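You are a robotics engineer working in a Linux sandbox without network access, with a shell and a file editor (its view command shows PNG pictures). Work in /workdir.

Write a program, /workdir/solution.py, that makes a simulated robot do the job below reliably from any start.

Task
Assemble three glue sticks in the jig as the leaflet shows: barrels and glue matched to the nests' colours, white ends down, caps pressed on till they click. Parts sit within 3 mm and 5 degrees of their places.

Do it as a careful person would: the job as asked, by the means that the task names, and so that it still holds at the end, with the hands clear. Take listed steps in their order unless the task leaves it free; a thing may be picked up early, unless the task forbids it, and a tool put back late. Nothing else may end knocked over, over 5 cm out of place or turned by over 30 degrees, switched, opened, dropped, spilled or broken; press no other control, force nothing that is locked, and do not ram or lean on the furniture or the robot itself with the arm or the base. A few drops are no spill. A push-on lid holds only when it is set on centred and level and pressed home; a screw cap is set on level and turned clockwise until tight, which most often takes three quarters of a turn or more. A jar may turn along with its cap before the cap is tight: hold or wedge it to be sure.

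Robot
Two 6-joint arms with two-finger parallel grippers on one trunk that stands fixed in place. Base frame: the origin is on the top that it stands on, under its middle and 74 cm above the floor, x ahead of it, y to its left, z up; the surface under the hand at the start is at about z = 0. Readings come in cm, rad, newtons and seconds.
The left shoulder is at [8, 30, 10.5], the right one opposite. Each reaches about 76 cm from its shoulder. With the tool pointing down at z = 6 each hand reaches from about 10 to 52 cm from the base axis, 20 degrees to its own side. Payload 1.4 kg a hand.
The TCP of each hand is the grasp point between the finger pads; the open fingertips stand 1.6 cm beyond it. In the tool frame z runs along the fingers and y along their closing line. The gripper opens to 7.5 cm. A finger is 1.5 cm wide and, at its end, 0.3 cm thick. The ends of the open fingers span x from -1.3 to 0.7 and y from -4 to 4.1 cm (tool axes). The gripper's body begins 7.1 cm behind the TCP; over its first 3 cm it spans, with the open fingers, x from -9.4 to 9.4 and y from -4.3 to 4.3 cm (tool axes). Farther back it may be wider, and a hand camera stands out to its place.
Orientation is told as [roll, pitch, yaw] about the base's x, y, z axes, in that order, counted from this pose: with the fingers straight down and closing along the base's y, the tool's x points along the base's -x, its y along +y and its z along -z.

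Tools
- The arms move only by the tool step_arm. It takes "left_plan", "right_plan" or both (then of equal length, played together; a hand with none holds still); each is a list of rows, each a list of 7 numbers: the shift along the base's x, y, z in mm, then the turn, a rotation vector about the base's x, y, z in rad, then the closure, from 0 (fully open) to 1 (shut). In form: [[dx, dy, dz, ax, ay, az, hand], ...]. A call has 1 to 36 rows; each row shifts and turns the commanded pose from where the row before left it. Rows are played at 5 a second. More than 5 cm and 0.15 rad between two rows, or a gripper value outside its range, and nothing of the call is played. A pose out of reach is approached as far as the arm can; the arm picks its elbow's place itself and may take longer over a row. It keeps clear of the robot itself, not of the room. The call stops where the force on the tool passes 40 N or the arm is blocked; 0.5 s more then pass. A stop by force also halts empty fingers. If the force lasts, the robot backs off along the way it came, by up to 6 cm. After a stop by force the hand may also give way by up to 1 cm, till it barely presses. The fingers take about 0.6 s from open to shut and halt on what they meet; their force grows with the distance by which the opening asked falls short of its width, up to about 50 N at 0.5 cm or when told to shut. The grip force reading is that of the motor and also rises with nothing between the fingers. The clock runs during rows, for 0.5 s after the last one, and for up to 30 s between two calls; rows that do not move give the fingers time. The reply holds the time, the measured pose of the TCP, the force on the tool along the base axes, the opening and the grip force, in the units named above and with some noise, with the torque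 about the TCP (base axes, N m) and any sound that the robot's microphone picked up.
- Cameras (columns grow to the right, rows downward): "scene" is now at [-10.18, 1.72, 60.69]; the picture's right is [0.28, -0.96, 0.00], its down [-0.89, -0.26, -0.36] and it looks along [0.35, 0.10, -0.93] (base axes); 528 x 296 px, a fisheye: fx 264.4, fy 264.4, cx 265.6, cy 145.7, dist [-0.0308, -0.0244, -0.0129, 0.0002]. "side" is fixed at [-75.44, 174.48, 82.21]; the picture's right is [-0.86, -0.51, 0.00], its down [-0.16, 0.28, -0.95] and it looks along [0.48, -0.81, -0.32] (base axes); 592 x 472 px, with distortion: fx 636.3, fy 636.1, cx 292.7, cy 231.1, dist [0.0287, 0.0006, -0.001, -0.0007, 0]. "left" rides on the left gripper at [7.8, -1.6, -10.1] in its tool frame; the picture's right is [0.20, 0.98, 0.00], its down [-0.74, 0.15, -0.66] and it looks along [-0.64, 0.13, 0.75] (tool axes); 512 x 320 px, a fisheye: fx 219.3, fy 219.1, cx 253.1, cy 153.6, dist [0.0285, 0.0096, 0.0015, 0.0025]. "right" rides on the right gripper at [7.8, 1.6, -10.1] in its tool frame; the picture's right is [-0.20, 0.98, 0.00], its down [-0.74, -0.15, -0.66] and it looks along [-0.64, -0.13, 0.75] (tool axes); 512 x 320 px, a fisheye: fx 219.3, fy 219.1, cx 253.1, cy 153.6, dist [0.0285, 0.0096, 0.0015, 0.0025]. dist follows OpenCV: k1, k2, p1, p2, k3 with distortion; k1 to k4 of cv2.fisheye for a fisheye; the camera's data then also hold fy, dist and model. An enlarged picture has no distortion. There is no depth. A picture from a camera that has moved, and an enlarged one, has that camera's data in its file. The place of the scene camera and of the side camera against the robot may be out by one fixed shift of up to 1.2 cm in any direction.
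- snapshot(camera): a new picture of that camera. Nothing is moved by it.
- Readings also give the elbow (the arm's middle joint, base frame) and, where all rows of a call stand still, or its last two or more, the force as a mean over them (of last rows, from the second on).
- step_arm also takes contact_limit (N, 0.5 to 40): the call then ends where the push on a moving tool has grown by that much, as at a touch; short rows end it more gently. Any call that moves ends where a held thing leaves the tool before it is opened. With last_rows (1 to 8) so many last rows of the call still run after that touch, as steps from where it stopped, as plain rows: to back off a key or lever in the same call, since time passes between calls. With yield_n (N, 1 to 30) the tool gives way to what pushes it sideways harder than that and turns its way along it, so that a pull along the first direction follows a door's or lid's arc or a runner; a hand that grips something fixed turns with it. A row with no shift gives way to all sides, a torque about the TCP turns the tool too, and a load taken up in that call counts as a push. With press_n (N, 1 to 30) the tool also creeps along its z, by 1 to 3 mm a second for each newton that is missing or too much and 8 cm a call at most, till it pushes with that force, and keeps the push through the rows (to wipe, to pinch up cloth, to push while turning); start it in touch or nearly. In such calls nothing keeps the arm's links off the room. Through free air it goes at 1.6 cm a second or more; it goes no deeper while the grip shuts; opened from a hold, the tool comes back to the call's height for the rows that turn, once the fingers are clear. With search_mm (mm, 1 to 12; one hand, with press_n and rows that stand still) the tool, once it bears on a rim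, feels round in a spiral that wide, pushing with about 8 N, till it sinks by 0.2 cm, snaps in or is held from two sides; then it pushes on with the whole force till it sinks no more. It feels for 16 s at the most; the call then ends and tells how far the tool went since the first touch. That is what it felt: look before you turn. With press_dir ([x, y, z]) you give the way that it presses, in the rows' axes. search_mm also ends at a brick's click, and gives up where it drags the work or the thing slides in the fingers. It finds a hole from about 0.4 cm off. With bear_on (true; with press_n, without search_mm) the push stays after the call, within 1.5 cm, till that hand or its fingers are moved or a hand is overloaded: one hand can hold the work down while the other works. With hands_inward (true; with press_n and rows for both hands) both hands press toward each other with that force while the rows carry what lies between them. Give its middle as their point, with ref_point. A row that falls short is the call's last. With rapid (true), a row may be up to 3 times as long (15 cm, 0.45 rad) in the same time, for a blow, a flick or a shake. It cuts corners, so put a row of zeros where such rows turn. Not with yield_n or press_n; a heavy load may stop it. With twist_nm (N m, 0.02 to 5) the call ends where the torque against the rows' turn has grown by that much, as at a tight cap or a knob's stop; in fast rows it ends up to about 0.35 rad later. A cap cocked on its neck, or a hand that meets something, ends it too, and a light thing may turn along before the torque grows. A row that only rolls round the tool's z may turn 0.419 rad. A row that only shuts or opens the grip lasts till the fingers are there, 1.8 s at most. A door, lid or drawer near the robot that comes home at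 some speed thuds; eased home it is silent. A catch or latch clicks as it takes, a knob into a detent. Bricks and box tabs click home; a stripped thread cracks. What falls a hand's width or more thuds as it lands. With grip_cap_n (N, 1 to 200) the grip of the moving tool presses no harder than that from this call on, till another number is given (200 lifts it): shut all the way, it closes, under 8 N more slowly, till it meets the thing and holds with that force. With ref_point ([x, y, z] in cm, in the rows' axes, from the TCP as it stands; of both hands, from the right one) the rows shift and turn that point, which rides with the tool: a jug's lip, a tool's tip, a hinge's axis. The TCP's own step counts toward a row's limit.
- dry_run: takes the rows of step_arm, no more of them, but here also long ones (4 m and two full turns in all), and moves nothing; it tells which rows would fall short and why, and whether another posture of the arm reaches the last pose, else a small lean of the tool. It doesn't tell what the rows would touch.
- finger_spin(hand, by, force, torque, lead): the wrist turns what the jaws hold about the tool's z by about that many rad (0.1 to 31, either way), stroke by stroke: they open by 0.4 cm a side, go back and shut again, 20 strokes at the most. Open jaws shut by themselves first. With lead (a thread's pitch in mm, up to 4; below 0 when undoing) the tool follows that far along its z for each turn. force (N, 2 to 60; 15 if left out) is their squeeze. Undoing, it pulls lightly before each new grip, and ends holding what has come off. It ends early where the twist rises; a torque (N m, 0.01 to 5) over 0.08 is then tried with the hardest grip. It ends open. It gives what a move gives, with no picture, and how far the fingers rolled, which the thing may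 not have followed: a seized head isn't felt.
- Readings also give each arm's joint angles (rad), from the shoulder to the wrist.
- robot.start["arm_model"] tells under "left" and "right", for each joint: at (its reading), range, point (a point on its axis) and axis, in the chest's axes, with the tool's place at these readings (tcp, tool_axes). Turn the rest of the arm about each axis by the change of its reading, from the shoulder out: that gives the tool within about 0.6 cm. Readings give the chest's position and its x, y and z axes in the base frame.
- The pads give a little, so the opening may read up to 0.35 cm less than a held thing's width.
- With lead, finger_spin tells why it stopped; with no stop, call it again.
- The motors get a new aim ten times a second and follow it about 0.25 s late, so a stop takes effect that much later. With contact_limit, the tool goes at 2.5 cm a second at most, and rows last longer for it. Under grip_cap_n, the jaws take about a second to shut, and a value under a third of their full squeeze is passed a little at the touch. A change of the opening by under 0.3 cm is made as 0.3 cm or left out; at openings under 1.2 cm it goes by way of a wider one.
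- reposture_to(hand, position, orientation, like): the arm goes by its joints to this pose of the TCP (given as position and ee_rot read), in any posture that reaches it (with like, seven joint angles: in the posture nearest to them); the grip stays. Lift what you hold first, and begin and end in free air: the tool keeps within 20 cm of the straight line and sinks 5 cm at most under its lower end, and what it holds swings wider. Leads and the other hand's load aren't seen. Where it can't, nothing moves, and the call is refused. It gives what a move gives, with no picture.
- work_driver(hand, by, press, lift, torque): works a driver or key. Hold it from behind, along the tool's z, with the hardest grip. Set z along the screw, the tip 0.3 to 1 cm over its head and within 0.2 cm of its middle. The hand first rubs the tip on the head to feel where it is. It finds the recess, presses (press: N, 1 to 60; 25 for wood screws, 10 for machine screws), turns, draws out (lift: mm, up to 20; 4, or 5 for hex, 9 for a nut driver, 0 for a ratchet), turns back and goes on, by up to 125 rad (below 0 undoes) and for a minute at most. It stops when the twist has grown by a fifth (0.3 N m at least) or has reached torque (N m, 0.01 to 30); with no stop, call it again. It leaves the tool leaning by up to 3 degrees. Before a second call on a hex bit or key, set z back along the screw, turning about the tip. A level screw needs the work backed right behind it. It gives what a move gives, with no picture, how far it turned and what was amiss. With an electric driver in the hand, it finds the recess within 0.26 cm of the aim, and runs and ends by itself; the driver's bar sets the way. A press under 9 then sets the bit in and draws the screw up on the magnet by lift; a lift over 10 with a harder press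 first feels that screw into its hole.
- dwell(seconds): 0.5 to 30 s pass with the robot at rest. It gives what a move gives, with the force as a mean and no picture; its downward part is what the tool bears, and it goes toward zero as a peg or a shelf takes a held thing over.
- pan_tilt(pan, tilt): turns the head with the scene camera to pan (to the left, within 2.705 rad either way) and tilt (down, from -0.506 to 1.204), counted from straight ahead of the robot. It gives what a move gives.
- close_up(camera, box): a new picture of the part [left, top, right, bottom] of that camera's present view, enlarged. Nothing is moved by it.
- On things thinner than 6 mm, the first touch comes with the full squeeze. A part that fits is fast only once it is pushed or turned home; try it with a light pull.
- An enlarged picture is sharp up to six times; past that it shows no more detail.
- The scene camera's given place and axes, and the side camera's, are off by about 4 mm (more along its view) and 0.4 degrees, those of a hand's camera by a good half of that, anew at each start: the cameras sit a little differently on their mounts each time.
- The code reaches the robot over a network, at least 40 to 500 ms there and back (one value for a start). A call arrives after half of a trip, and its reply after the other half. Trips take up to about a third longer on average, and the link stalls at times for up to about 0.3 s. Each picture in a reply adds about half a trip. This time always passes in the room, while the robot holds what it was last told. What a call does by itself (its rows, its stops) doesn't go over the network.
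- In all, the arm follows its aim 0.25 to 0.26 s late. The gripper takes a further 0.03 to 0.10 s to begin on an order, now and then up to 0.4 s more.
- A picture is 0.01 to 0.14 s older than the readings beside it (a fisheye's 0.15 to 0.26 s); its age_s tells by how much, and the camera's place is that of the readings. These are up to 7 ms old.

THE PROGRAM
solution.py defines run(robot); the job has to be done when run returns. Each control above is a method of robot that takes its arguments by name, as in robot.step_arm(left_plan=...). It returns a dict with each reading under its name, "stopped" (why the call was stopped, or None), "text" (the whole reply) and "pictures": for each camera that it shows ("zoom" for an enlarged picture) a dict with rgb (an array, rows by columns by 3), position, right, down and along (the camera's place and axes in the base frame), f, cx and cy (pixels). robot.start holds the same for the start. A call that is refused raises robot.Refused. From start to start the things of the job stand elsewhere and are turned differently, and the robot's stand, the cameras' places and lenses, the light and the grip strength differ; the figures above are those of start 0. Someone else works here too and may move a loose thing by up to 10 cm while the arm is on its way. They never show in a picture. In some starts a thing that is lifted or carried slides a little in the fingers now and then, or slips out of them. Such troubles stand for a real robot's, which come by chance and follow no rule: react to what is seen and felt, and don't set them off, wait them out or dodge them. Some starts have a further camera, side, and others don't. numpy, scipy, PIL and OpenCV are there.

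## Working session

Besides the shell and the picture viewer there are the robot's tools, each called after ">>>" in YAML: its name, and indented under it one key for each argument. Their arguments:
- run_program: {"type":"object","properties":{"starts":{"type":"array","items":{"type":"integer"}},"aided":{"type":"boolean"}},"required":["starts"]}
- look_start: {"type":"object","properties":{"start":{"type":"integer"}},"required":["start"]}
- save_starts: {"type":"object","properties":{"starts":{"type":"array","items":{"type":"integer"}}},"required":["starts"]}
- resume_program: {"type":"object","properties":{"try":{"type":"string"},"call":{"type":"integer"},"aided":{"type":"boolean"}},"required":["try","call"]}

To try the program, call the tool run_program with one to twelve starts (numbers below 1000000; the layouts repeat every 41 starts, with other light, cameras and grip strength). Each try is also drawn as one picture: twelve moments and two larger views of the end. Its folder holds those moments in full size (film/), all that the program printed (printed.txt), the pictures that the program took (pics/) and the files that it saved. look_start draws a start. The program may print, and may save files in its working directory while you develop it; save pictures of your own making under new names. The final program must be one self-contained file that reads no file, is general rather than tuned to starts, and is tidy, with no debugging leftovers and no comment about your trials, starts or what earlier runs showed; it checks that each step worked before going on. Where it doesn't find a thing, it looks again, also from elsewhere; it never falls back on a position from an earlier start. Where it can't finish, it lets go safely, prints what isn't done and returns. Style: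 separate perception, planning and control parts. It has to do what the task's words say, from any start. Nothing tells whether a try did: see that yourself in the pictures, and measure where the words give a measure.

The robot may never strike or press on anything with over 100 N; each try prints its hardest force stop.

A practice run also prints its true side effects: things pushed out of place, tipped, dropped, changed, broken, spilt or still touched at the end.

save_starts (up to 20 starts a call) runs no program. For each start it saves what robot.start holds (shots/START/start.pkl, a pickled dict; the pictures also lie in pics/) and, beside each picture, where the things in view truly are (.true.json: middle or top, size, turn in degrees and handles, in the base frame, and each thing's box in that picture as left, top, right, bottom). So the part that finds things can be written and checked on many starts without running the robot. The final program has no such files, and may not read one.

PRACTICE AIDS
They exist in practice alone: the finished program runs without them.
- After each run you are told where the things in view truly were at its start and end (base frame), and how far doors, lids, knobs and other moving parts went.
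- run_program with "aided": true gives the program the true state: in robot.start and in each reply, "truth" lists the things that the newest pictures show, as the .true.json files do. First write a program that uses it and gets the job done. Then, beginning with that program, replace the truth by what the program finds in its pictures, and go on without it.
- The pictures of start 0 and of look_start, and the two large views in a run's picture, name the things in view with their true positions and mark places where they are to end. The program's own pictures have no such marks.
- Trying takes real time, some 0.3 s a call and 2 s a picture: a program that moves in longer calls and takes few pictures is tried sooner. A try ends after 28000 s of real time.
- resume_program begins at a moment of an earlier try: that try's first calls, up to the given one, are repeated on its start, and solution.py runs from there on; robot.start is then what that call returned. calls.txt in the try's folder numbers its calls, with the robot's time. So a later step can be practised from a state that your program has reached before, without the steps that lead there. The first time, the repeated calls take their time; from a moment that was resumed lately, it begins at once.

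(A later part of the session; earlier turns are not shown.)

```bash
cd /workdir && cat dev/p1_base.py dev/p2_see.py
```

```text
"""Assembles three glue sticks in their jig: barrels, then glue cores, then caps.

The head camera surveys the bench. Each arm calibrates its joint readings on the jig with its hand
camera, and that camera then guides every grasp and every insertion. Lengths are in cm, angles in
rad, and poses are 4 x 4 matrices in the base frame.
"""
import contextlib
import itertools
from dataclasses import dataclass, replace

import cv2
import numpy as np
from scipy.ndimage import gaussian_filter1d
from scipy.optimize import least_squares
from scipy.sparse.csgraph import dijkstra
from scipy.spatial import ConvexHull
from scipy.spatial.transform import Rotation

# ======================================================================================
# Geometry
# ======================================================================================

EX, EY, UP = np.eye(3)


def norm(v):
    return np.linalg.norm(v, axis=-1)


def unit(v):
    return v / (norm(v)[..., None] + 1e-12)


def turn(vector):
    """Rotation matrices of rotation vectors."""
    vector = np.asarray(vector, float)
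    return Rotation.from_rotvec(vector.reshape(-1, 3)).as_matrix().reshape(vector.shape + (3,))


def turn_vector(matrix):
    """Rotation vectors of rotation matrices."""
    return Rotation.from_matrix(matrix.reshape(-1, 3, 3)).as_rotvec().reshape(matrix.shape[:-1])


def nearest_rotation(matrix):
    u, _, vt = np.linalg.svd(np.array(matrix, float))
    return u @ vt


def make_pose(position=(0, 0, 0), rotation=np.eye(3)):
    position = np.asarray(position, float)
    pose = np.zeros(np.broadcast_shapes(position.shape[:-1], rotation.shape[:-2]) + (4, 4))
    pose[..., :3, :3], pose[..., :3, 3], pose[..., 3, 3] = rotation, position, 1
    return pose


def origin(pose):
    return pose[..., :3, 3]


def axis_of(pose):
    return pose[..., :3, 2]


def inverse(pose):
    return np.linalg.inv(pose)


def carry(pose, points):
    """Points (k, 3) of a pose's own frame, in the outer frame."""
    return np.asarray(points, float) @ np.swapaxes(pose[..., :3, :3], -1, -2) + origin(pose)[..., None, :]


def raised(pose, height):
    return make_pose(np.multiply.outer(height, UP)) @ pose


def swing(start, end):
    """The smallest rotation that takes one direction to another."""
    normal = np.cross(start, end)
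    normal = np.where(norm(normal)[..., None] > 1e-9, normal, EY)
    angle = np.arccos(np.clip(np.sum(unit(start) * unit(end), -1), -1, 1))
    return turn(unit(normal) * angle[..., None])


def angle_between(a, b):
    return np.arccos(np.clip(np.sum(unit(a) * unit(b), -1), -1, 1))


def heading(yaw):
    return np.stack([np.cos(yaw), np.sin(yaw), np.zeros_like(yaw)], -1)


def axial_pose(foot, axis):
    """A pose with z along the axis, y level and x as far down as it can be."""
    yaw, lean = np.arctan2(axis[..., 1], axis[..., 0]), angle_between(axis, UP)
    return make_pose(foot, turn(np.multiply.outer(yaw, UP)) @ turn(np.multiply.outer(lean, EY)))


def twist_between(start, end):
    """Shift of the origin and rotation vector that take one pose to another."""
    rotation = end[..., :3, :3] @ np.swapaxes(start[..., :3, :3], -1, -2)
    return np.concatenate([origin(end) - origin(start), turn_vector(rotation)], -1)


def motion(twist, pivot):
    """The rigid motion that turns about a pivot and then shifts."""
    rotation = turn(twist[..., 3:])
    return make_pose(pivot + twist[..., :3] - rotation @ pivot, rotation)


class Solid:
    """A convex body: an obstacle to the arms and to the view."""

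    def __init__(self, corners):
        corners = np.asarray(corners, float)
        planes = np.unique(ConvexHull(corners).equations.round(5), axis=0)
        self.normals, self.offsets = planes[:, :3], planes[:, 3]
        self.low, self.high = corners.min(0), corners.max(0)

    @classmethod
    def box(cls, pose, xs, ys, zs):
        return cls(carry(pose, list(itertools.product(xs, ys, zs))))

    @classmethod
    def rod(cls, start, end, radius):
        ring = radius * heading(np.arange(12) * np.pi / 6) @ swing(UP, end - start).T
        return cls(np.vstack([start + ring, end + ring]))

    def distance(self, points):
        return (points @ self.normals.T + self.offsets).max(-1)

    def hides(self, eye, points, margin=0.0):
        """Whether the line of sight to each point passes through the body."""
        start = self.normals @ eye + self.offsets - margin
        rate = (points - eye) @ self.normals.T
        crossing = -start / np.where(np.abs(rate) < 1e-9, 1e-9, rate)
        enter = np.where(rate < 0, crossing, 0).max(-1)
        leave = np.where(rate >= 0, crossing, 1).min(-1)
        return np.maximum(enter, 0) < np.minimum(leave, 1)


# ======================================================================================
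# Perception
# ======================================================================================

HUES = {"yellow": 48, "purple": 279, "blue": 210}
TONES = (*HUES, "label", "pale", "dark", "bench", "shade", "any")
TONE = {name: index for index, name in enumerate(TONES)}


def ramp(value, zero, one):
    return np.clip((value - zero) / (one - zero), 0, 1)


def camera_pose(picture):
    axes = nearest_rotation([picture["right"], picture["down"], picture["along"]])
    return make_pose(picture["position"], axes.T)


class Lens:
    """The projection of a fisheye camera or of an enlarged, undistorted picture."""

    def __init__(self, picture):
        self.focal = np.array([picture["f"], picture.get("fy", picture["f"])])
        self.centre = np.array([picture["cx"], picture["cy"]])
        self.bend = picture["dist"] if picture.get("model") == "fisheye" else None
        self.size = np.array(np.shape(picture["rgb"])[1::-1])

    def project(self, local):
        if self.bend is None:
            return self.centre + self.focal * local[..., :2] / np.maximum(local[..., 2:], 1e-2)
        radial = norm(local[..., :2]) + 1e-9
        angle = np.arctan2(radial, local[..., 2])
        bent = angle * np.polyval([*self.bend[::-1], 1], np.minimum(angle, 1.4) ** 2)
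        return self.centre + self.focal * local[..., :2] * (bent / radial)[..., None]

    def covers(self, pixels, border=3):
        return ((pixels >= border) & (pixels <= self.size - 1 - border)).all(-1)


class View:
    """A picture, the best known pose of its camera, and each pixel's likeness to each tone."""

    def __init__(self, picture, pose, gains):
        self.lens, self.pose, self.eye = Lens(picture), pose, origin(pose)
        self.image = cv2.GaussianBlur(np.asarray(picture["rgb"], np.float32), (0, 0), 0.8)
        balanced = self.image * np.float32(gains) / 255
        hue, saturation, value = cv2.split(cv2.cvtColor(balanced, cv2.COLOR_RGB2HSV))

        def near(centre, width):
            return ramp(np.abs((hue - centre + 180) % 360 - 180), width + 10, width)

        vivid = ramp(saturation, 0.13, 0.24) * ramp(value * saturation, 0.015, 0.04)
        colours = [near(centre, 22) * vivid for centre in HUES.values()]
        bench = near(140, 38) * ramp(saturation, 0.08, 0.18)
        level = np.median(value[bench > 0.5]) if (bench > 0.5).mean() > 0.03 else 0.62
        red, green, _ = cv2.split(balanced / np.float32(max(level, 0.6)))
        dark = ramp(green, 0.72, 0.52) * ramp(np.abs(green - red + 0.04), 0.13, 0.085)
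        pale = ramp(saturation, 0.26, 0.16) * ramp(value / level, 0.5, 0.75) * (1 - bench)
        shade = ramp(value / level, 0.4, 0.2)
        self.tones = np.stack([*colours, np.max(colours, 0), pale, dark, bench, shade, np.ones_like(hue)])

    def project(self, points):
        return self.lens.project((points - self.eye) @ self.pose[:3, :3])

    def tone_at(self, pixels, tones):
        column, row = np.moveaxis(np.clip(np.rint(pixels), 0, self.lens.size - 1).astype(int), -1, 0)
        return self.tones[tones, row, column]

    def colour_at(self, pixels):
        """Interpolated colours at pixels (n, m, 2)."""
        return cv2.remap(self.image, pixels.astype(np.float32), None, cv2.INTER_LINEAR,
                         borderMode=cv2.BORDER_REPLICATE)

    def shows(self, points, blinds):
        shown = self.lens.covers(self.project(points))
        for solid in blinds:
            shown &= ~solid.hides(self.eye, points, 0.08)
        return shown


@dataclass
class Edges:
    """Points on a model's edges, with the direction to the side on which their tone lies."""
    points: np.ndarray
    tangents: np.ndarray
    inward: np.ndarray
    tones: np.ndarray
    facing: np.ndarray

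    @classmethod
    def joined(cls, pieces):
        shapes = (3,), (3,), (3,), (), ()
        return cls(*(np.concatenate([np.broadcast_to(piece[i], (len(piece[0]),) + shape) for piece in pieces])
                     for i, shape in enumerate(shapes)))


@dataclass(frozen=True)
class Shape:
    """A round part. Its frame has the origin in the end that goes down and z along its axis."""
    length: float
    radius: float
    bed: float      # mean height of what it may lie on
    walls: tuple    # (from, to, radius, tone)
    rings: tuple    # (height, radius, tone, side of the tone along z or 0 on an end face, end that shows all of it)


KINDS = ("barrel", "core", "cap")    # in the order of assembly
BARREL_WALLS = (0.3, 1.3, 1.675, "pale"), (1.7, 8.5, 1.675, "own"), (9.0, 10.2, 1.51, "own")
BARREL_RINGS = ((0.0, 1.48, "pale", 1, -1), (1.41, 1.65, "own", 1, 0), (8.4, 1.69, "any", -1, 0),
                (8.8, 1.65, "any", -1, 0))
SHAPES = {
    "barrel": Shape(10.4, 1.65, 0.6, BARREL_WALLS,
                    (*BARREL_RINGS, (10.4, 1.51, "own", -1, 1), (10.4, 1.33, "any", 0, 1))),
    "filled barrel": Shape(11.0, 1.65, 0.6, (*BARREL_WALLS, (10.65, 10.8, 1.2, "own")),
                           (*BARREL_RINGS, (10.4, 1.51, "any", -1, 0), (10.4, 1.33, "any", -1, 0),
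                            (11.0, 1.08, "own", -1, 1))),
    "core": Shape(8.8, 1.25, 0.25, ((0.3, 1.1, 1.24, "pale"), (1.4, 8.5, 1.2, "own")),
                  ((0.18, 1.22, "pale", 1, -1), (1.22, 1.22, "own", 1, 0), (8.8, 1.08, "own", -1, 1))),
    "cap": Shape(2.9, 1.8, 0.25, ((0.1, 2.7, 1.78, "dark"),),
                 ((0.0, 1.78, "dark", 1, -1), (2.9, 1.7, "dark", -1, 1))),
}


def sight_axes(poses, eye):
    """Directions from a round thing's axis towards the eye and across; the eye's distance and height."""
    sight = eye - origin(poses)
    height = np.sum(sight * axis_of(poses), -1)
    radial = sight - height[..., None] * axis_of(poses)
    return unit(radial), np.cross(axis_of(poses), unit(radial)), norm(radial), height


def silhouette(pose, eye, low, high, radius, tone):
    """The two straight outlines of a cylinder."""
    toward, across, distance, _ = sight_axes(pose, eye)
    centres = carry(pose, np.outer(np.linspace(low, high, int((high - low) / 0.2) + 2), UP))
    rim = np.arccos(min(radius / distance, 1))
    for side in (-1, 1):
        out = np.cos(rim) * toward + side * np.sin(rim) * across
        yield centres + radius * out, axis_of(pose), -out, tone, distance > 2 * radius


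class RoundModel:
    """How a barrel, a core or a cap looks."""

    def __init__(self, kind, colour):
        self.shape = SHAPES[kind]
        self.tone = {**TONE, "own": TONE[colour or "dark"]}

    def probes(self, poses, eye):
        """Points that should (weight > 0) or should not (weight < 0) show a tone."""
        shape, own = self.shape, self.tone["own"]
        toward, across, distance, height = sight_axes(poses, eye)
        rows = []
        for low, high, radius, tone in shape.walls:
            for level in np.linspace(low + 0.1, high - 0.1, int(high - low + 2)):
                for angle in (-1.0, -0.45, 0.45, 1.0):
                    rows.append((level, radius * np.cos(angle), radius * np.sin(angle), self.tone[tone], 1, 0))
                rows += [(level, 0.15, side * (radius + 0.35), own, -1.5, 0) for side in (-1, 1)]
                if self.tone[tone] != own:
                    rows += [(level, 0.9 * radius, side * 0.4 * radius, own, -1, 0) for side in (-1, 1)]
        for level, end, (*_, radius, tone) in ((0, -1, shape.walls[0]), (shape.length, 1, shape.walls[-1])):
            for x, y, _ in heading(np.linspace(-1.2, 1.2, 7)):
                rows.append((level + 0.2 * end, (radius + 0.3) * x, (radius + 0.3) * y, own, -1.5, end))
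                rows.append((level - 0.3 * end, (radius - 0.2) * x, (radius - 0.2) * y, self.tone[tone], 1, end))
        level, depth, side, tones, weights, end = np.array(rows).T
        face_shows = end * (height[..., None] - level) > 0.6 * distance[..., None] * (weights > 0)
        depth = np.where(face_shows, -depth, depth)
        points = (origin(poses)[..., None, :] + level[:, None] * axis_of(poses)[..., None, :]
                  + depth[..., None] * toward[..., None, :] + side[:, None] * across[..., None, :])
        return points, tones.astype(int), weights

    def edges(self, pose, eye):
        foot, axis = origin(pose), axis_of(pose)
        toward, across, distance, height = sight_axes(pose, eye)
        pieces = []
        for low, high, radius, tone in self.shape.walls:
            pieces += silhouette(pose, eye, low, high, radius, self.tone[tone])
        angles = (np.arange(48) + 0.5) * np.pi / 24
        out = np.outer(np.cos(angles), toward) + np.outer(np.sin(angles), across)
        for level, radius, tone, side, end in self.shape.rings:
            near = (distance * np.cos(angles) > radius + 0.12 * distance) & (side != 0)
            open_end = end * (height - level) > 0.05 * distance
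            inward = np.where(near[:, None], side * axis, -out)
            tones = np.where(open_end & (near | (tone == "dark")), TONE["any"], self.tone[tone])
            pieces.append((foot + level * axis + radius * out, np.cross(axis, out), inward, tones, near | open_end))
        return Edges.joined(pieces)


def cap_end_is_open(view, face, blinds):
    """Whether the end of a cap at this pose shows the shaded hollow or the even top; None if it is not clear."""
    radii = np.array([0.3, 0.6, 0.9, 1.15, 1.3, 1.4, 1.6, 1.66, 1.72])
    points = carry(face, np.multiply.outer(radii, heading(np.arange(24) * np.pi / 12)))
    if abs(unit(view.eye - origin(face)) @ axis_of(face)) < 0.3 or view.shows(points, blinds).mean() < 0.9:
        return None
    grey = view.colour_at(view.project(points)).mean(-1) + 1e-3
    evenness = np.divide(*np.percentile(grey[:5], (10, 90)))
    inside_to_rim = np.median(grey[4:6].min(0) / grey[6:].max(0))
    flatness = 0.35 * evenness + 0.65 * inside_to_rim
    return None if 0.5 < flatness < 0.57 else bool(flatness <= 0.5)


class JigModel:
    """The jig: three nests in a row along y on a plate, each with a colour label on its -x side."""
    NESTS = (7.5, 0.0, -7.5)
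    FLOOR, RIM, RADIUS = 1.2, 4.0, 2.4
    PLATE_X, PLATE_Y = (-4.5, 3.4), (-11.96, 11.96)
    LABEL_X, LABEL_Y = (-4.1, -2.7), 2.0
    WALLS = [Solid.rod(nest * EY, nest * EY + 4.0 * UP, 2.4) for nest in NESTS]

    def __init__(self, colours):
        self.colours = colours

    @classmethod
    def label_points(cls, nest):
        return np.array([(x, nest + y, cls.FLOOR) for x in (-3.8, -3.4, -3.0) for y in (-1.6, -0.8, 0, 0.8, 1.6)])

    @classmethod
    def plate_points(cls):
        return np.array([(x, y, cls.FLOOR) for x in (-3.9, -3.0, 2.6) for y in (-11.0, -4.7, -2.8, 2.8, 4.7, 11.0)])

    def probes(self, poses, eye):
        labels = [(self.label_points(nest), colour, 1) for nest, colour in zip(self.NESTS, self.colours)]
        around = [(x, nest + y, self.FLOOR) for nest in self.NESTS
                  for x, y in [*itertools.product((-4.6, -2.3), (-1.7, 1.7)), (-4.6, 0), (-3.4, -2.6), (-3.4, 2.6)]]
        bench = [(x, y, 0) for x in (-5.8, 6.5) for y in np.linspace(-11, 11, 6)]
        groups = (*labels, (around, "label", -1.5), (self.plate_points(), "bench", -1), (bench, "bench", 1))
        return grouped_probes(poses, groups)

    def edges(self, pose, eye):
        pieces = []
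        out = heading(np.arange(40) * np.pi / 20)
        viewpoint = carry(inverse(pose), [eye])[0]
        for nest in self.NESTS:
            pieces += silhouette(make_pose(nest * EY), viewpoint, self.FLOOR + 0.3, self.RIM - 0.2, self.RADIUS, TONE["any"])
            for radius, level in ((self.RADIUS, self.RIM), (1.91, self.RIM), (1.706, self.RIM - 0.22)):
                points = np.array([0, nest, level]) + radius * out
                sight = unit(viewpoint - points)
                facing = (sight[:, 2] > 0.1) & ((level == self.RIM) | (sight[:, 2] > np.sum(sight * out, 1) + 0.05))
                pieces.append((points, np.cross(UP, out), -out, TONE["any"], facing))
            pieces += self._outline(self.LABEL_X, (nest - self.LABEL_Y, nest + self.LABEL_Y), 0.3, "label")
        pieces += self._outline(self.PLATE_X, self.PLATE_Y, 0.8, "any")
        edges, rotation = Edges.joined(pieces), pose[:3, :3]
        points = carry(pose, edges.points)
        for nest, wall in zip(self.NESTS, self.WALLS):
            own = (edges.points[:, 2] > self.FLOOR) & (np.abs(edges.points[:, 1] - nest) < self.RADIUS + 0.1)
            edges.facing &= own | ~wall.hides(viewpoint, edges.points, 0.15)
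        return Edges(points, edges.tangents @ rotation.T, edges.inward @ rotation.T, edges.tones, edges.facing)

    def _outline(self, xs, ys, step, tone):
        corners = np.array([(xs[i], ys[j], self.FLOOR) for i, j in ((0, 0), (1, 0), (1, 1), (0, 1))])
        for start, end in zip(corners, np.roll(corners, -1, 0)):
            points = np.linspace(start, end, int(norm(end - start) / step) + 2)[1:-1]
            yield points, unit(end - start), np.cross(UP, unit(end - start)), TONE[tone], True


class LeafletModel:
    """The leaflet on its stand: origin in the middle of its lower edge, x towards the back."""
    HALF_WIDTH, HEIGHT, LEAN, DEPTH = 21.1, 26.3, 0.53, 19.3

    def probes(self, poses, eye):
        along, heights = np.linspace(-20.3, 20.3, 15), (2, 6, 10, 14, 18, 22)
        sheet = [(self.LEAN * z, y, z) for z in (0.6, 1.2) for y in along]
        sheet += [(self.LEAN * z, y, z) for z in heights for y in along[[0, -1]]]
        beside = [(self.LEAN * z, y, z) for z in heights for y in (-22, 22)]
        front = [(x, y, 0) for x in (-0.9, -2.0) for y in along]
        groups = (sheet, "pale", 1), (beside, "pale", -1), (front, "pale", -0.5), (front, "bench", 0.5)
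        return grouped_probes(poses, groups)

    def solid(self, pose):
        side = (0, 0), (self.LEAN * self.HEIGHT, self.HEIGHT), (self.LEAN * self.HEIGHT + 2, self.HEIGHT), (self.DEPTH, 0)
        return Solid(carry(pose, [(x, y, z) for x, z in side for y in (-self.HALF_WIDTH, self.HALF_WIDTH)]))


def grouped_probes(poses, groups):
    points = np.vstack([group[0] for group in groups])
    tones = np.concatenate([[TONE[tone]] * len(members) for members, tone, _ in groups])
    weights = np.concatenate([[weight] * len(members) for members, _, weight in groups])
    return carry(poses, points), tones, weights


class Guess:
    """An expected pose with its uncertainty: shifts and turns about a pivot, one sigma each."""

    def __init__(self, pose, shifts, turns, pivot=None):
        self.pose, self.pivot = pose, origin(pose) if pivot is None else pivot
        self.spread = np.array([[*shift, 0, 0, 0] for shift in shifts] + [[0, 0, 0, *axis] for axis in turns])

    def at(self, sigmas):
        return motion(sigmas @ self.spread, self.pivot) @ self.pose


@dataclass
class Sighting:
    pose: np.ndarray
    likeness: float          # agreement of the tones, at most 1
    support: float           # share of the visible edge points that the picture confirms
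    count: int               # number of confirmed edge points
    sigmas: np.ndarray       # where it lies from the guess
    covariance: np.ndarray   # of the twist about the eye, from the picture alone

    @property
    def sure(self):
        return self.support > 0.5 and self.count >= 30 and self.merit > 0.72

    @property
    def merit(self):
        return self.support + 0.5 * self.likeness

    @property
    def credit(self):
        return self.merit - 0.01 * self.sigmas @ self.sigmas


def likeness(view, model, poses, blinds=()):
    """How well the picture's tones agree with the model at each pose; hidden probes count little."""
    points, tones, weights = model.probes(poses, view.eye)
    shown = view.shows(points, blinds)
    agreement = (view.tone_at(view.project(points), tones) * shown) @ weights
    positive = np.maximum(weights, 0)
    return agreement / (0.8 * (shown @ positive) + 0.2 * positive.sum())


def blinds_near(view, model, guess, blinds):
    """The bodies that may hide part of the model."""
    steps = 2 * np.eye(len(guess.spread))
    points = model.probes(guess.at(np.vstack([steps, -steps])), view.eye)[0]
    return [solid for solid in blinds if solid.hides(view.eye, points, 0.3).any()]


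def search(view, model, guess, blinds, seed=0, rounds=10, samples=160):
    """Cross-entropy search for the pose whose tones agree best; returns it in sigmas of the guess."""
    random, size = np.random.default_rng(seed), len(guess.spread)
    mean, covariance = np.zeros(size), 1.7 * np.eye(size)
    for _ in range(rounds):
        tries = np.vstack([mean, random.multivariate_normal(mean, covariance, samples)])
        scores = likeness(view, model, guess.at(tries), blinds) - 0.008 * (tries ** 2).sum(1)
        best = tries[np.argsort(-scores)[:samples // 10]]
        mean, covariance = best.mean(0), 0.7 * np.cov(best.T) + 0.25 * covariance
    return mean


def edge_pixels(view, edges):
    """Where a model's edge points lie in a picture, with their tangents and outward normals there."""
    pixels = view.project(edges.points)
    tangents = unit(view.project(edges.points + 0.01 * edges.tangents) - pixels)
    normals = tangents[:, ::-1] * [1, -1]
    inward = view.project(edges.points + 0.01 * edges.inward) - pixels
    return pixels, tangents, normals * np.where(np.sum(normals * inward, 1) > 0, -1, 1)[:, None]


def scan(view, model, guess, blinds, count=4):
    """The shifts of the guess, in sigmas, that lay the model's edges on the most contrast in the picture."""
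    edges = model.edges(guess.pose, view.eye)
    used = edges.facing & view.shows(edges.points, blinds)
    if used.sum() >= 20:
        tries = np.random.default_rng(0).normal(0, 1.7, (5000, 3))
        shifts, normals = tries @ guess.spread[:3, :3], edge_pixels(view, edges)[2][used]
        pixels = view.project(edges.points[used] + shifts[:, None])
        contrast = norm(view.colour_at(pixels + 2.5 * normals) - view.colour_at(pixels - 2.5 * normals))
        scores = (np.minimum(contrast, 40) * view.lens.covers(pixels)).mean(1)
        for _ in range(count):
            best = scores.argmax()
            scores[norm(shifts - shifts[best]) < 0.4] = 0
            yield np.pad(tries[best], (0, len(guess.spread) - 3))


def find_edges(view, edges, reach):
    """For each model edge point the nearest fitting edge of the picture, along its normal."""
    pixels, tangents, normals = edge_pixels(view, edges)
    steps = np.arange(-reach - 3, reach + 3.1, 0.5)
    lines = pixels[:, None] + steps[:, None] * normals[:, None]
    profile = sum(view.colour_at(lines + side * tangents[:, None]) for side in (-1.5, 0, 1.5)) / 3
    slope = 2 * norm(gaussian_filter1d(profile, 1.5, axis=1, order=1))
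    inside, outside = (view.tone_at(lines + side * normals[:, None], edges.tones[:, None]) for side in (-3, 3))
    inside = np.maximum(inside, 0.3 * view.tone_at(lines - 3 * normals[:, None], TONE["shade"]))
    fitting = np.where(edges.tones[:, None] == TONE["any"], 1, 0.05 + inside * (1 - 0.75 * outside))
    peak = (slope >= np.roll(slope, 1, 1)) & (slope > np.roll(slope, -1, 1)) & (np.abs(steps) <= reach)
    merit = peak * (slope > 2.0) * np.sqrt(slope) * fitting * np.exp(-(steps / reach) ** 2)
    rows, best = np.arange(len(pixels)), np.clip(merit.argmax(1), 1, len(steps) - 2)
    before, at, after = (slope[rows, best + k] for k in (-1, 0, 1))
    offset = steps[best] + 0.5 * np.clip(0.5 * (before - after) / (before - 2 * at + after - 1e-6), -0.5, 0.5)
    found = (merit[rows, best] > 0) & (fitting[rows, best] > 0.12)
    return offset, normals, found


def fit_edges(view, model, guess, blinds, sigmas, farthest=0.5):
    """Moves the model from a rough pose onto the picture's edges, looking for them ever less far."""
    reaches = np.array([0.5, 0.4, 0.3, 0.2, 0.13, 0.09, 0.06, 0.06])
    pixels_per_cm = view.lens.focal[0] / norm(origin(guess.pose) - view.eye)
    for reach in np.maximum(reaches[reaches <= farthest] * pixels_per_cm, 2.5):
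        edges = model.edges(guess.at(sigmas), view.eye)
        visible = edges.facing & view.shows(edges.points, blinds)
        offset, normals, found = find_edges(view, edges, reach)
        found &= visible

        def shift_by(steps, points=edges.points, normals=normals):
            return np.sum((view.project(carry(steps, points)) - view.project(points)) * normals, -1).T / 1e-3

        nudges = guess.at(sigmas + 1e-3 * np.eye(len(sigmas))) @ inverse(guess.at(sigmas))
        jacobian, step = shift_by(nudges), np.zeros(len(sigmas))
        for _ in range(6):
            residual = offset - jacobian @ step
            weights = found / (1 + (residual / (reach / 4)) ** 2) / max(1.5, reach / 2) ** 2
            step = np.linalg.solve(jacobian.T * weights @ jacobian + np.eye(len(sigmas)),
                                   jacobian.T @ (weights * offset) - sigmas)
        sigmas = sigmas + step
    confirmed = found & (np.abs(residual) < max(1.2, 0.03 * pixels_per_cm))
    jacobian = shift_by(motion(1e-3 * np.eye(6), view.eye))
    covariance = np.linalg.inv(jacobian.T * (weights * confirmed) @ jacobian + 1e-2 * np.eye(6))
    pose = guess.at(sigmas)
    return Sighting(pose, float(likeness(view, model, pose, blinds)), confirmed.sum() / max(visible.sum(), 1),
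                    int(confirmed.sum()), sigmas, covariance)


def locate(view, model, guess, blinds=(), thorough=True):
    """Fits the model's edges from the guess, then from other starts until the fit is good."""
    blinds = blinds_near(view, model, guess, blinds)
    along = np.linalg.lstsq(guess.spread.T, [*axis_of(guess.pose), 0, 0, 0], rcond=None)[0]    # one cm, in sigmas
    shifts = np.eye(len(along))[:3]
    best = fit_edges(view, model, guess, blinds, 0 * along)

    def improve(enough, starts, farthest=0.5):
        nonlocal best
        starts = iter(starts)
        while not (best.sure and best.support > enough) and (start := next(starts, None)) is not None:
            best = max(best, fit_edges(view, model, guess, blinds, start, farthest), key=lambda fit: fit.credit)

    def both_ways(*steps):
        return [sign * step for step in steps for sign in (1, -1)]

    improve(0.85, (search(view, model, guess, blinds, seed) for seed in [0]))
    if thorough:
        improve(0.85, both_ways(min(0.45, 1.5 / norm(along)) * along))
        improve(0.7, both_ways(*1.6 * shifts, 1.2 * unit(along), 2.4 * unit(along)))
        improve(0.65, scan(view, model, guess, blinds), 0.3)
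        improve(0.6, (search(view, model, guess, blinds, seed) for seed in (1, 2)))
        nudges = both_ways(0.25 * along, *0.15 * shifts / norm(guess.spread[:3])[:, None])
        improve(0.75, (best.sigmas + nudge for nudge in nudges), 0.13)
    return best
```

```bash
cd /workdir && cat dev/p2b_survey.py
```

```text
@dataclass
class Part:
    kind: str
    colour: str    # None for a cap
    pose: np.ndarray
    ends_known: bool = True

    def __str__(self):
        return f"{self.colour} {self.kind}" if self.colour else self.kind

    @property
    def key(self):
        return self.kind, self.colour

    @property
    def shape(self):
        return SHAPES[self.kind]

    @property
    def model(self):
        return RoundModel(self.kind, self.colour)

    @property
    def centre(self):
        return origin(self.pose) + self.shape.length / 2 * axis_of(self.pose)

    @property
    def upright(self):
        return abs(axis_of(self.pose)[2]) > 0.95

    @property
    def solid(self):
        return Solid.rod(*carry(self.pose, [(0, 0, 0), (0, 0, self.shape.length)]), 1.02 * self.shape.radius)

    def moved_to(self, pose):
        return replace(self, pose=pose)

    def is_clear_of(self, solids):
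        points = carry(self.pose, np.outer(np.linspace(0.2, 0.8, 4) * self.shape.length, UP))
        return all(solid.distance(points).min() > 0.5 * self.shape.radius for solid in solids)

    def tipped(self, angle):
        """The lying part with one end raised."""
        tipping = motion(np.r_[self.shape.length / 2 * abs(np.sin(angle)) * UP, angle * self.pose[:3, 1]], self.centre)
        return self.moved_to(tipping @ self.pose)

    def look_alikes(self):
        """The poses that a rough search may have taken for this one: a cap is much the same from all sides."""
        if self.kind != "cap":
            return [self] if self.upright else [self, self.tipped(0.25), self.tipped(-0.25)]
        axes = [UP, *unit(heading(np.arange(6) * np.pi / 3) + 1.8 * UP), *heading(np.arange(6) * np.pi / 6)]
        return [self.moved_to(axial_pose(self.centre - self.shape.length / 2 * axis, axis)) for axis in axes]

    def read_ends(self, view, blinds):
        """A cap has the same outline either way round: turns the pose round if the end in view demands it."""
        if self.kind == "cap":
            reverse = self.pose @ make_pose(self.shape.length * UP, turn(np.pi * EY))
            near, far = sorted((self.pose, reverse), key=lambda end: norm(origin(end) - view.eye))
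            is_open = cap_end_is_open(view, near, blinds)
            if is_open is not None:
                self.pose, self.ends_known = near if is_open else far, True

    def guess(self, across, height, tilt, yaw=0.0):
        """The part near where it is, with these sigmas; a lying part may also be turned by `yaw`."""
        turns = tilt * self.pose[:3, :2].T if self.upright else [4 * tilt * self.pose[:3, 1], (tilt + yaw) * UP]
        return Guess(self.pose, np.diag([across, across, height]), turns, self.centre)

    def leaning_guess(self):
        return Guess(self.pose, 0.4 * np.eye(3), 0.15 * self.pose[:3, :2].T, self.centre)


def grid(*ranges):
    return np.stack(np.meshgrid(*(np.arange(*r) for r in ranges), indexing="ij"), -1).reshape(-1, len(ranges))


def level_poses(places):
    """Poses on the bench from rows of x, y and yaw."""
    return make_pose(places * [1, 1, 0], turn(places * UP))


def level_frame(point, direction):
    """The pose on the bench under a point, with x along a direction."""
    return level_poses(np.array([*point[:2], np.arctan2(direction[1], direction[0])]))


def rate_poses(view, model, poses, blinds):
    """Likeness of many poses; only the best of them are checked for what hides them."""
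    scores = np.concatenate([likeness(view, model, chunk) for chunk in np.array_split(poses, len(poses) // 2000 + 1)])
    best = np.argsort(-scores)[:600]
    scores = likeness(view, model, poses[best], blinds)
    order = np.argsort(-scores)
    return poses[best][order], scores[order]


def find_fixture(view, model, places, blinds):
    """The best level pose of a large thing, from a grid of places, and its likeness."""
    poses, _ = rate_poses(view, model, level_poses(places), blinds)
    guess = Guess(poses[0], [EX, EY], [0.05 * UP])
    pose = guess.at(search(view, model, guess, blinds))
    return pose, float(likeness(view, model, pose, blinds))


def white_gains(colours):
    """The gains that take the tint out of the nearly grey ones among some colours."""
    colours = np.reshape(colours, (-1, 3)).astype(float)
    colours = colours[(colours.max(1) < 245) & (colours.min(1) > 45)]
    tints, tint = colours / colours.mean(1, keepdims=True), np.ones(3)
    for reach in (0.2, 0.12, 0.08, 0.06):
        greyish = (norm(tints - tint) < reach) & (tints[:, 1] < 1.04)
        tint = np.median(tints[greyish], 0) if greyish.sum() > 3 else tint
    return 1 / tint


def plate_colours(view, jig):
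    return view.colour_at(view.project(carry(jig, JigModel.plate_points()))[None])


def likely_jigs(view, blinds):
    """The best pose of the jig for each order of its labels, the likeliest first."""
    places = grid((16, 44, 0.9), (-40, 40, 0.9), (-0.4, 0.45, 0.1))
    found = [find_fixture(view, JigModel(order), places, blinds) for order in itertools.permutations(HUES)]
    return [pose for pose, _ in sorted(found, key=lambda pair: -pair[1])]


def read_labels(view, jig):
    """The colour of each nest's label."""
    pixels = [view.project(carry(jig, JigModel.label_points(nest))) for nest in JigModel.NESTS]
    return max(itertools.permutations(HUES),
               key=lambda order: sum(view.tone_at(at, TONE[colour]).sum() for at, colour in zip(pixels, order)))


def resting_poses(view, kind, colour, spots, blinds):
    """Standing and lying poses at those spots of the bench where the part's tone shows."""
    shape, poses = SHAPES[kind], []
    ends, yaws = ([UP], np.arange(12) * np.pi / 12) if kind == "cap" else ([UP, -UP], np.arange(24) * np.pi / 12)
    for axes, height in ((np.array(ends), 0.3 + shape.length / 2), (heading(yaws), shape.bed + shape.radius)):
        centres = np.c_[spots, np.full(len(spots), height)]
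        offsets = 0.6 * shape.radius * view.pose[:3, :2].T
        tone = np.mean([view.tone_at(view.project(centres + sign * offset), TONE[colour or "dark"])
                        for offset in offsets for sign in (-1, 1)], 0)
        centres = centres[tone > 0.45]
        centres = centres[view.shows(centres, blinds)]
        poses.append(axial_pose(centres[:, None] - shape.length / 2 * axes, axes).reshape(-1, 4, 4))
    return poses


def likely_parts(view, kind, colour, spots, blinds, count):
    """The likeliest few standing and lying parts of a kind, at different places, the best first."""
    rated = []
    for poses in filter(len, resting_poses(view, kind, colour, spots, blinds)):
        parts = []
        for pose, score in zip(*rate_poses(view, RoundModel(kind, colour), poses, blinds)):
            part = Part(kind, colour, pose, ends_known=kind != "cap")
            if score < 0.25 or len(parts) == count:
                break
            if all(norm(part.centre - other.centre) > 2.5 for _, other in parts) and part.is_clear_of(blinds):
                parts.append((score, part))
        rated += parts
    return [part for _, part in sorted(rated, key=lambda pair: -pair[0])]


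@dataclass
class Candidate:
    part: Part
    view: View
    merit: float


def best_of(candidates):
    return max(candidates, key=lambda candidate: candidate.merit, default=Candidate(None, None, 0))


class Survey:
    """One look at the bench with any of the robot's cameras, and the close-ups that it takes."""
    CLEAR, ENOUGH = 1.12, 0.85    # merits of a sighting

    def __init__(self, camera, bench, robot_solids):
        self.camera, self.bench, self.whole, self.close_ups = camera, bench, camera.whole(), []
        self.robot_solids = [solid for solid in robot_solids if solid.distance(self.whole.eye) > 0.5]

    def blinds(self, *without):
        return self.robot_solids + self.bench.solids(*without)

    def close_up(self, point):
        for view in self.close_ups:
            if view.lens.covers(view.project(point), 0.17 * view.lens.size[0]):
                return view
        self.close_ups.append(self.camera.close_up(self.whole.pose, [point], 13))
        return self.close_ups[-1]

    def contradicts(self, part):
        """Whether the place of a part is in view, but the part is not there."""
        points, _, weights = part.model.probes(part.pose, self.whole.eye)
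        if self.whole.shows(points[weights > 0], self.blinds(part)).mean() < 0.4:
            return False
        nearby = make_pose(grid((-0.3, 0.4, 0.3), (-0.3, 0.4, 0.3), (0, 1))) @ part.pose
        return likeness(self.whole, part.model, nearby, self.blinds(part)).max() < 0.3

    def examine(self, view, part, guess, doubt):
        """Fits a part to a close-up; `doubt` counts against it."""
        blinds = self.blinds()
        seen = locate(view, part.model, guess, blinds, thorough=False)
        part = part.moved_to(seen.pose)
        if not (seen.sure and seen.likeness > 0.4 and part.is_clear_of(blinds)):
            return Candidate(part, view, min(seen.merit / 2, 0.5))
        part.read_ends(view, blinds)
        return Candidate(part, view, seen.merit - doubt - 0.12 * self.bench.misses_near(part))

    def candidates(self, kind, colour):
        """Sightings of such a part among what is not explained yet: at rest on the bench, then leaning on something."""
        blinds, level = self.blinds(), []
        for rough in likely_parts(self.whole, kind, colour, self.bench.spots(0.8, self.whole.eye), blinds, 5):
            view = self.close_up(rough.centre)
            if not any(view is other.view for other in level):
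                for part in likely_parts(view, kind, colour, self.bench.spots(0.5, view.eye), blinds, 2):
                    guess = part.guess(0.4, 0.2 if part.upright else 0.8 * part.shape.bed, 0.012, 0.12)
                    level.append(self.examine(view, part, guess, 0.15 * (part.upright == (kind == "barrel"))))
                yield best_of(level)
        for rough in sorted(level, key=lambda candidate: -candidate.merit)[:5]:
            yield best_of(self.examine(rough.view, part, part.leaning_guess(), 0.1) for part in rough.part.look_alikes())

    def find(self, kind, colour):
        best = best_of([])
        for candidate in self.candidates(kind, colour):
            best = best_of([best, candidate])
            if best.merit > self.CLEAR:
                break
        return best

    def strike_off_gone(self):
        self.bench.loose = [part for part in self.bench.loose if not self.contradicts(part)]

    def find_missing(self):
        """Looks for the parts that are missing and notes them, the clearest first."""
        bench = self.bench
        while bench.missing():
            doubtful, before = [], len(bench.loose)
            for kind, colour in bench.missing():
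                candidate = self.find(kind, colour)
                if candidate.merit > self.CLEAR:
                    bench.add(candidate.part)
                elif candidate.merit > self.ENOUGH:
                    doubtful.append(candidate)
            if len(bench.loose) == before:
                if not doubtful:
                    return
                bench.add(best_of(doubtful).part)


class Bench:
    """What is known of the things on the bench."""
    SEATS = {"barrel": JigModel.FLOOR, "core": 3.4, "cap": 10.05}    # heights of the parts' lower ends when home
    POLE = Solid.rod(np.zeros(3), np.array([-12.0, 0, 62]), 7.0)    # carries the head
    POLE_FOOT = Solid.rod(np.zeros(3), np.array([-5.0, 0, 26]), 5.5)
    REACH = 56    # from an arm's base

    def __init__(self, jig, model, arm_bases):
        self.jig, self.jig_model, self.arm_bases, self.leaflet = jig, model, np.array(arm_bases), None
        self.nests = {colour: carry(jig, [nest * EY])[0] for colour, nest in zip(model.colours, JigModel.NESTS)}
        self.nest_solids = [Solid.rod(nest, nest + JigModel.RIM * UP, JigModel.RADIUS) for nest in self.nests.values()]
        self.plate = Solid.box(jig, JigModel.PLATE_X, (-14.5, 14.5), (0, JigModel.FLOOR))
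        self.loose, self.not_found, self.placed, self.holders = [], [], {}, {}

    def seated(self, kind, colour):
        """A part as it sits in the finished stick of that colour."""
        return Part(kind, None if kind == "cap" else colour, make_pose(self.nests[colour] + self.SEATS[kind] * UP))

    def is_home(self, part, colour):
        return norm(part.centre - self.seated(part.kind, colour).centre) < 0.6

    def place(self, kind, colour):
        self.placed[kind, colour] = self.seated(kind, colour)

    def stick(self, colour):
        """The parts that are home in a stick."""
        return [self.placed[kind, colour] for kind in KINDS if (kind, colour) in self.placed]

    def sits_on(self, part, colour):
        return part.upright and norm((part.centre - self.nests[colour])[:2]) < 1.0

    def loose_for(self, kind, colour):
        """The parts that may go into a stick; one that already sits on it comes before all others."""
        parts = [part for part in self.loose if part.kind == kind and part.colour in (colour, None)]
        return [part for part in parts if self.sits_on(part, colour)] or parts

    def spots(self, step, eye):
        """Places on the bench that an arm may reach and that are not seen at too flat an angle."""
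        spots = grid((-8, 64, step), (-76, 76, step))
        in_reach = norm(spots[:, None] - self.arm_bases[:, :2]).min(1) < self.REACH
        return spots[in_reach & (norm(spots - eye[:2]) < 2.4 * eye[2])]

    def missing(self):
        """Kind and colour of each part that is neither in place nor known to be lying about."""
        wanted = [self.seated(*step).key for step in itertools.product(KINDS, self.nests) if step not in self.placed]
        for part in self.loose:
            wanted.remove(part.key)
        return wanted

    def misses_near(self, part):
        """How often a hand has looked for such a part at this place in vain."""
        return sum(other.key == part.key and norm(other.centre - part.centre) < 1.2 for other in self.not_found)

    def add(self, part):
        """Notes a loose part, with the cradle under a raised barrel and the tray around three parts in a row."""
        self.loose.append(part)
        if part.kind == "barrel" and not part.upright and part.centre[2] > 2.15:
            frame = level_frame(origin(part.pose), axis_of(part.pose))
            rail_and_pegs = ((-3.25, 3.25), (0, 1.0)), ((-2.15, -1.7), (0, 2.45)), ((1.7, 2.15), (0, 2.45))
            blocks = [Solid.box(frame, (x - 0.35, x + 0.35), ys, zs) for x in (1.6, 7.4) for ys, zs in rail_and_pegs]
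            self.holders.setdefault(str(part), blocks)
        row = np.array([other.centre for other in self.loose if other.kind == part.kind and other.upright])
        if len(row) == 3:
            _, spreads, ways = np.linalg.svd((row - row.mean(0)) * [1, 1, 0])
            if 7.5 < spreads[0] < 9.5 and spreads[1] < 0.8:
                frame = level_frame(row.mean(0), ways[0])
                rims = [((-10, 10), side * np.array([3.6, 4])) for side in (-1, 1)]
                rims += [(side * np.array([9.6, 10]), (-4, 4)) for side in (-1, 1)]
                self.holders[part.kind] = [Solid.box(frame, xs, ys, (0, 1.2)) for xs, ys in rims]

    def remove(self, part):
        self.loose = [other for other in self.loose if other is not part]

    def seen_in_seat(self, view, kind, colour, blinds, shift=np.zeros(3)):
        """The part as a view shows it in or on its stick, or None; `shift` is the view's known error."""
        part = self.seated(kind, colour)
        guess = part.moved_to(make_pose(shift) @ part.pose).guess(0.15, 0.4, 0.015)
        seen = locate(view, part.model, guess, blinds + self.solids(self.placed.get((kind, colour))))
        needed = 0.75 if kind == "core" else 0.55    # the rim of an empty barrel is much like a core's
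        return part.moved_to(make_pose(-shift) @ seen.pose) if seen.sure and seen.support > needed else None

    def fixtures(self):
        leaflet = [] if self.leaflet is None else [LeafletModel().solid(self.leaflet)]
        return [*leaflet, *self.nest_solids]

    def solids(self, *without):
        """Everything that stands up from the bench, but for some parts."""
        parts = [part for part in [*self.loose, *self.placed.values()] if not any(part is other for other in without)]
        return self.fixtures() + [part.solid for part in parts]

    def obstacles(self, *without):
        return [self.POLE, self.plate, *itertools.chain(*self.holders.values()), *self.solids(*without)]

    def free_spots(self, view, blinds):
        """Places near the jig where the picture shows bare bench all around."""
        spots = carry(self.jig, grid((-16, 13, 4), (-36, 45, 4), (0, 1)))
        around = spots[:, None] + np.vstack([radius * heading(np.arange(12) * np.pi / 6) for radius in (2, 4.5, 7)])
        bare = view.tone_at(view.project(around), TONE["bench"]) * view.shows(around, blinds)
        return spots[bare.mean(1) > 0.9]
```

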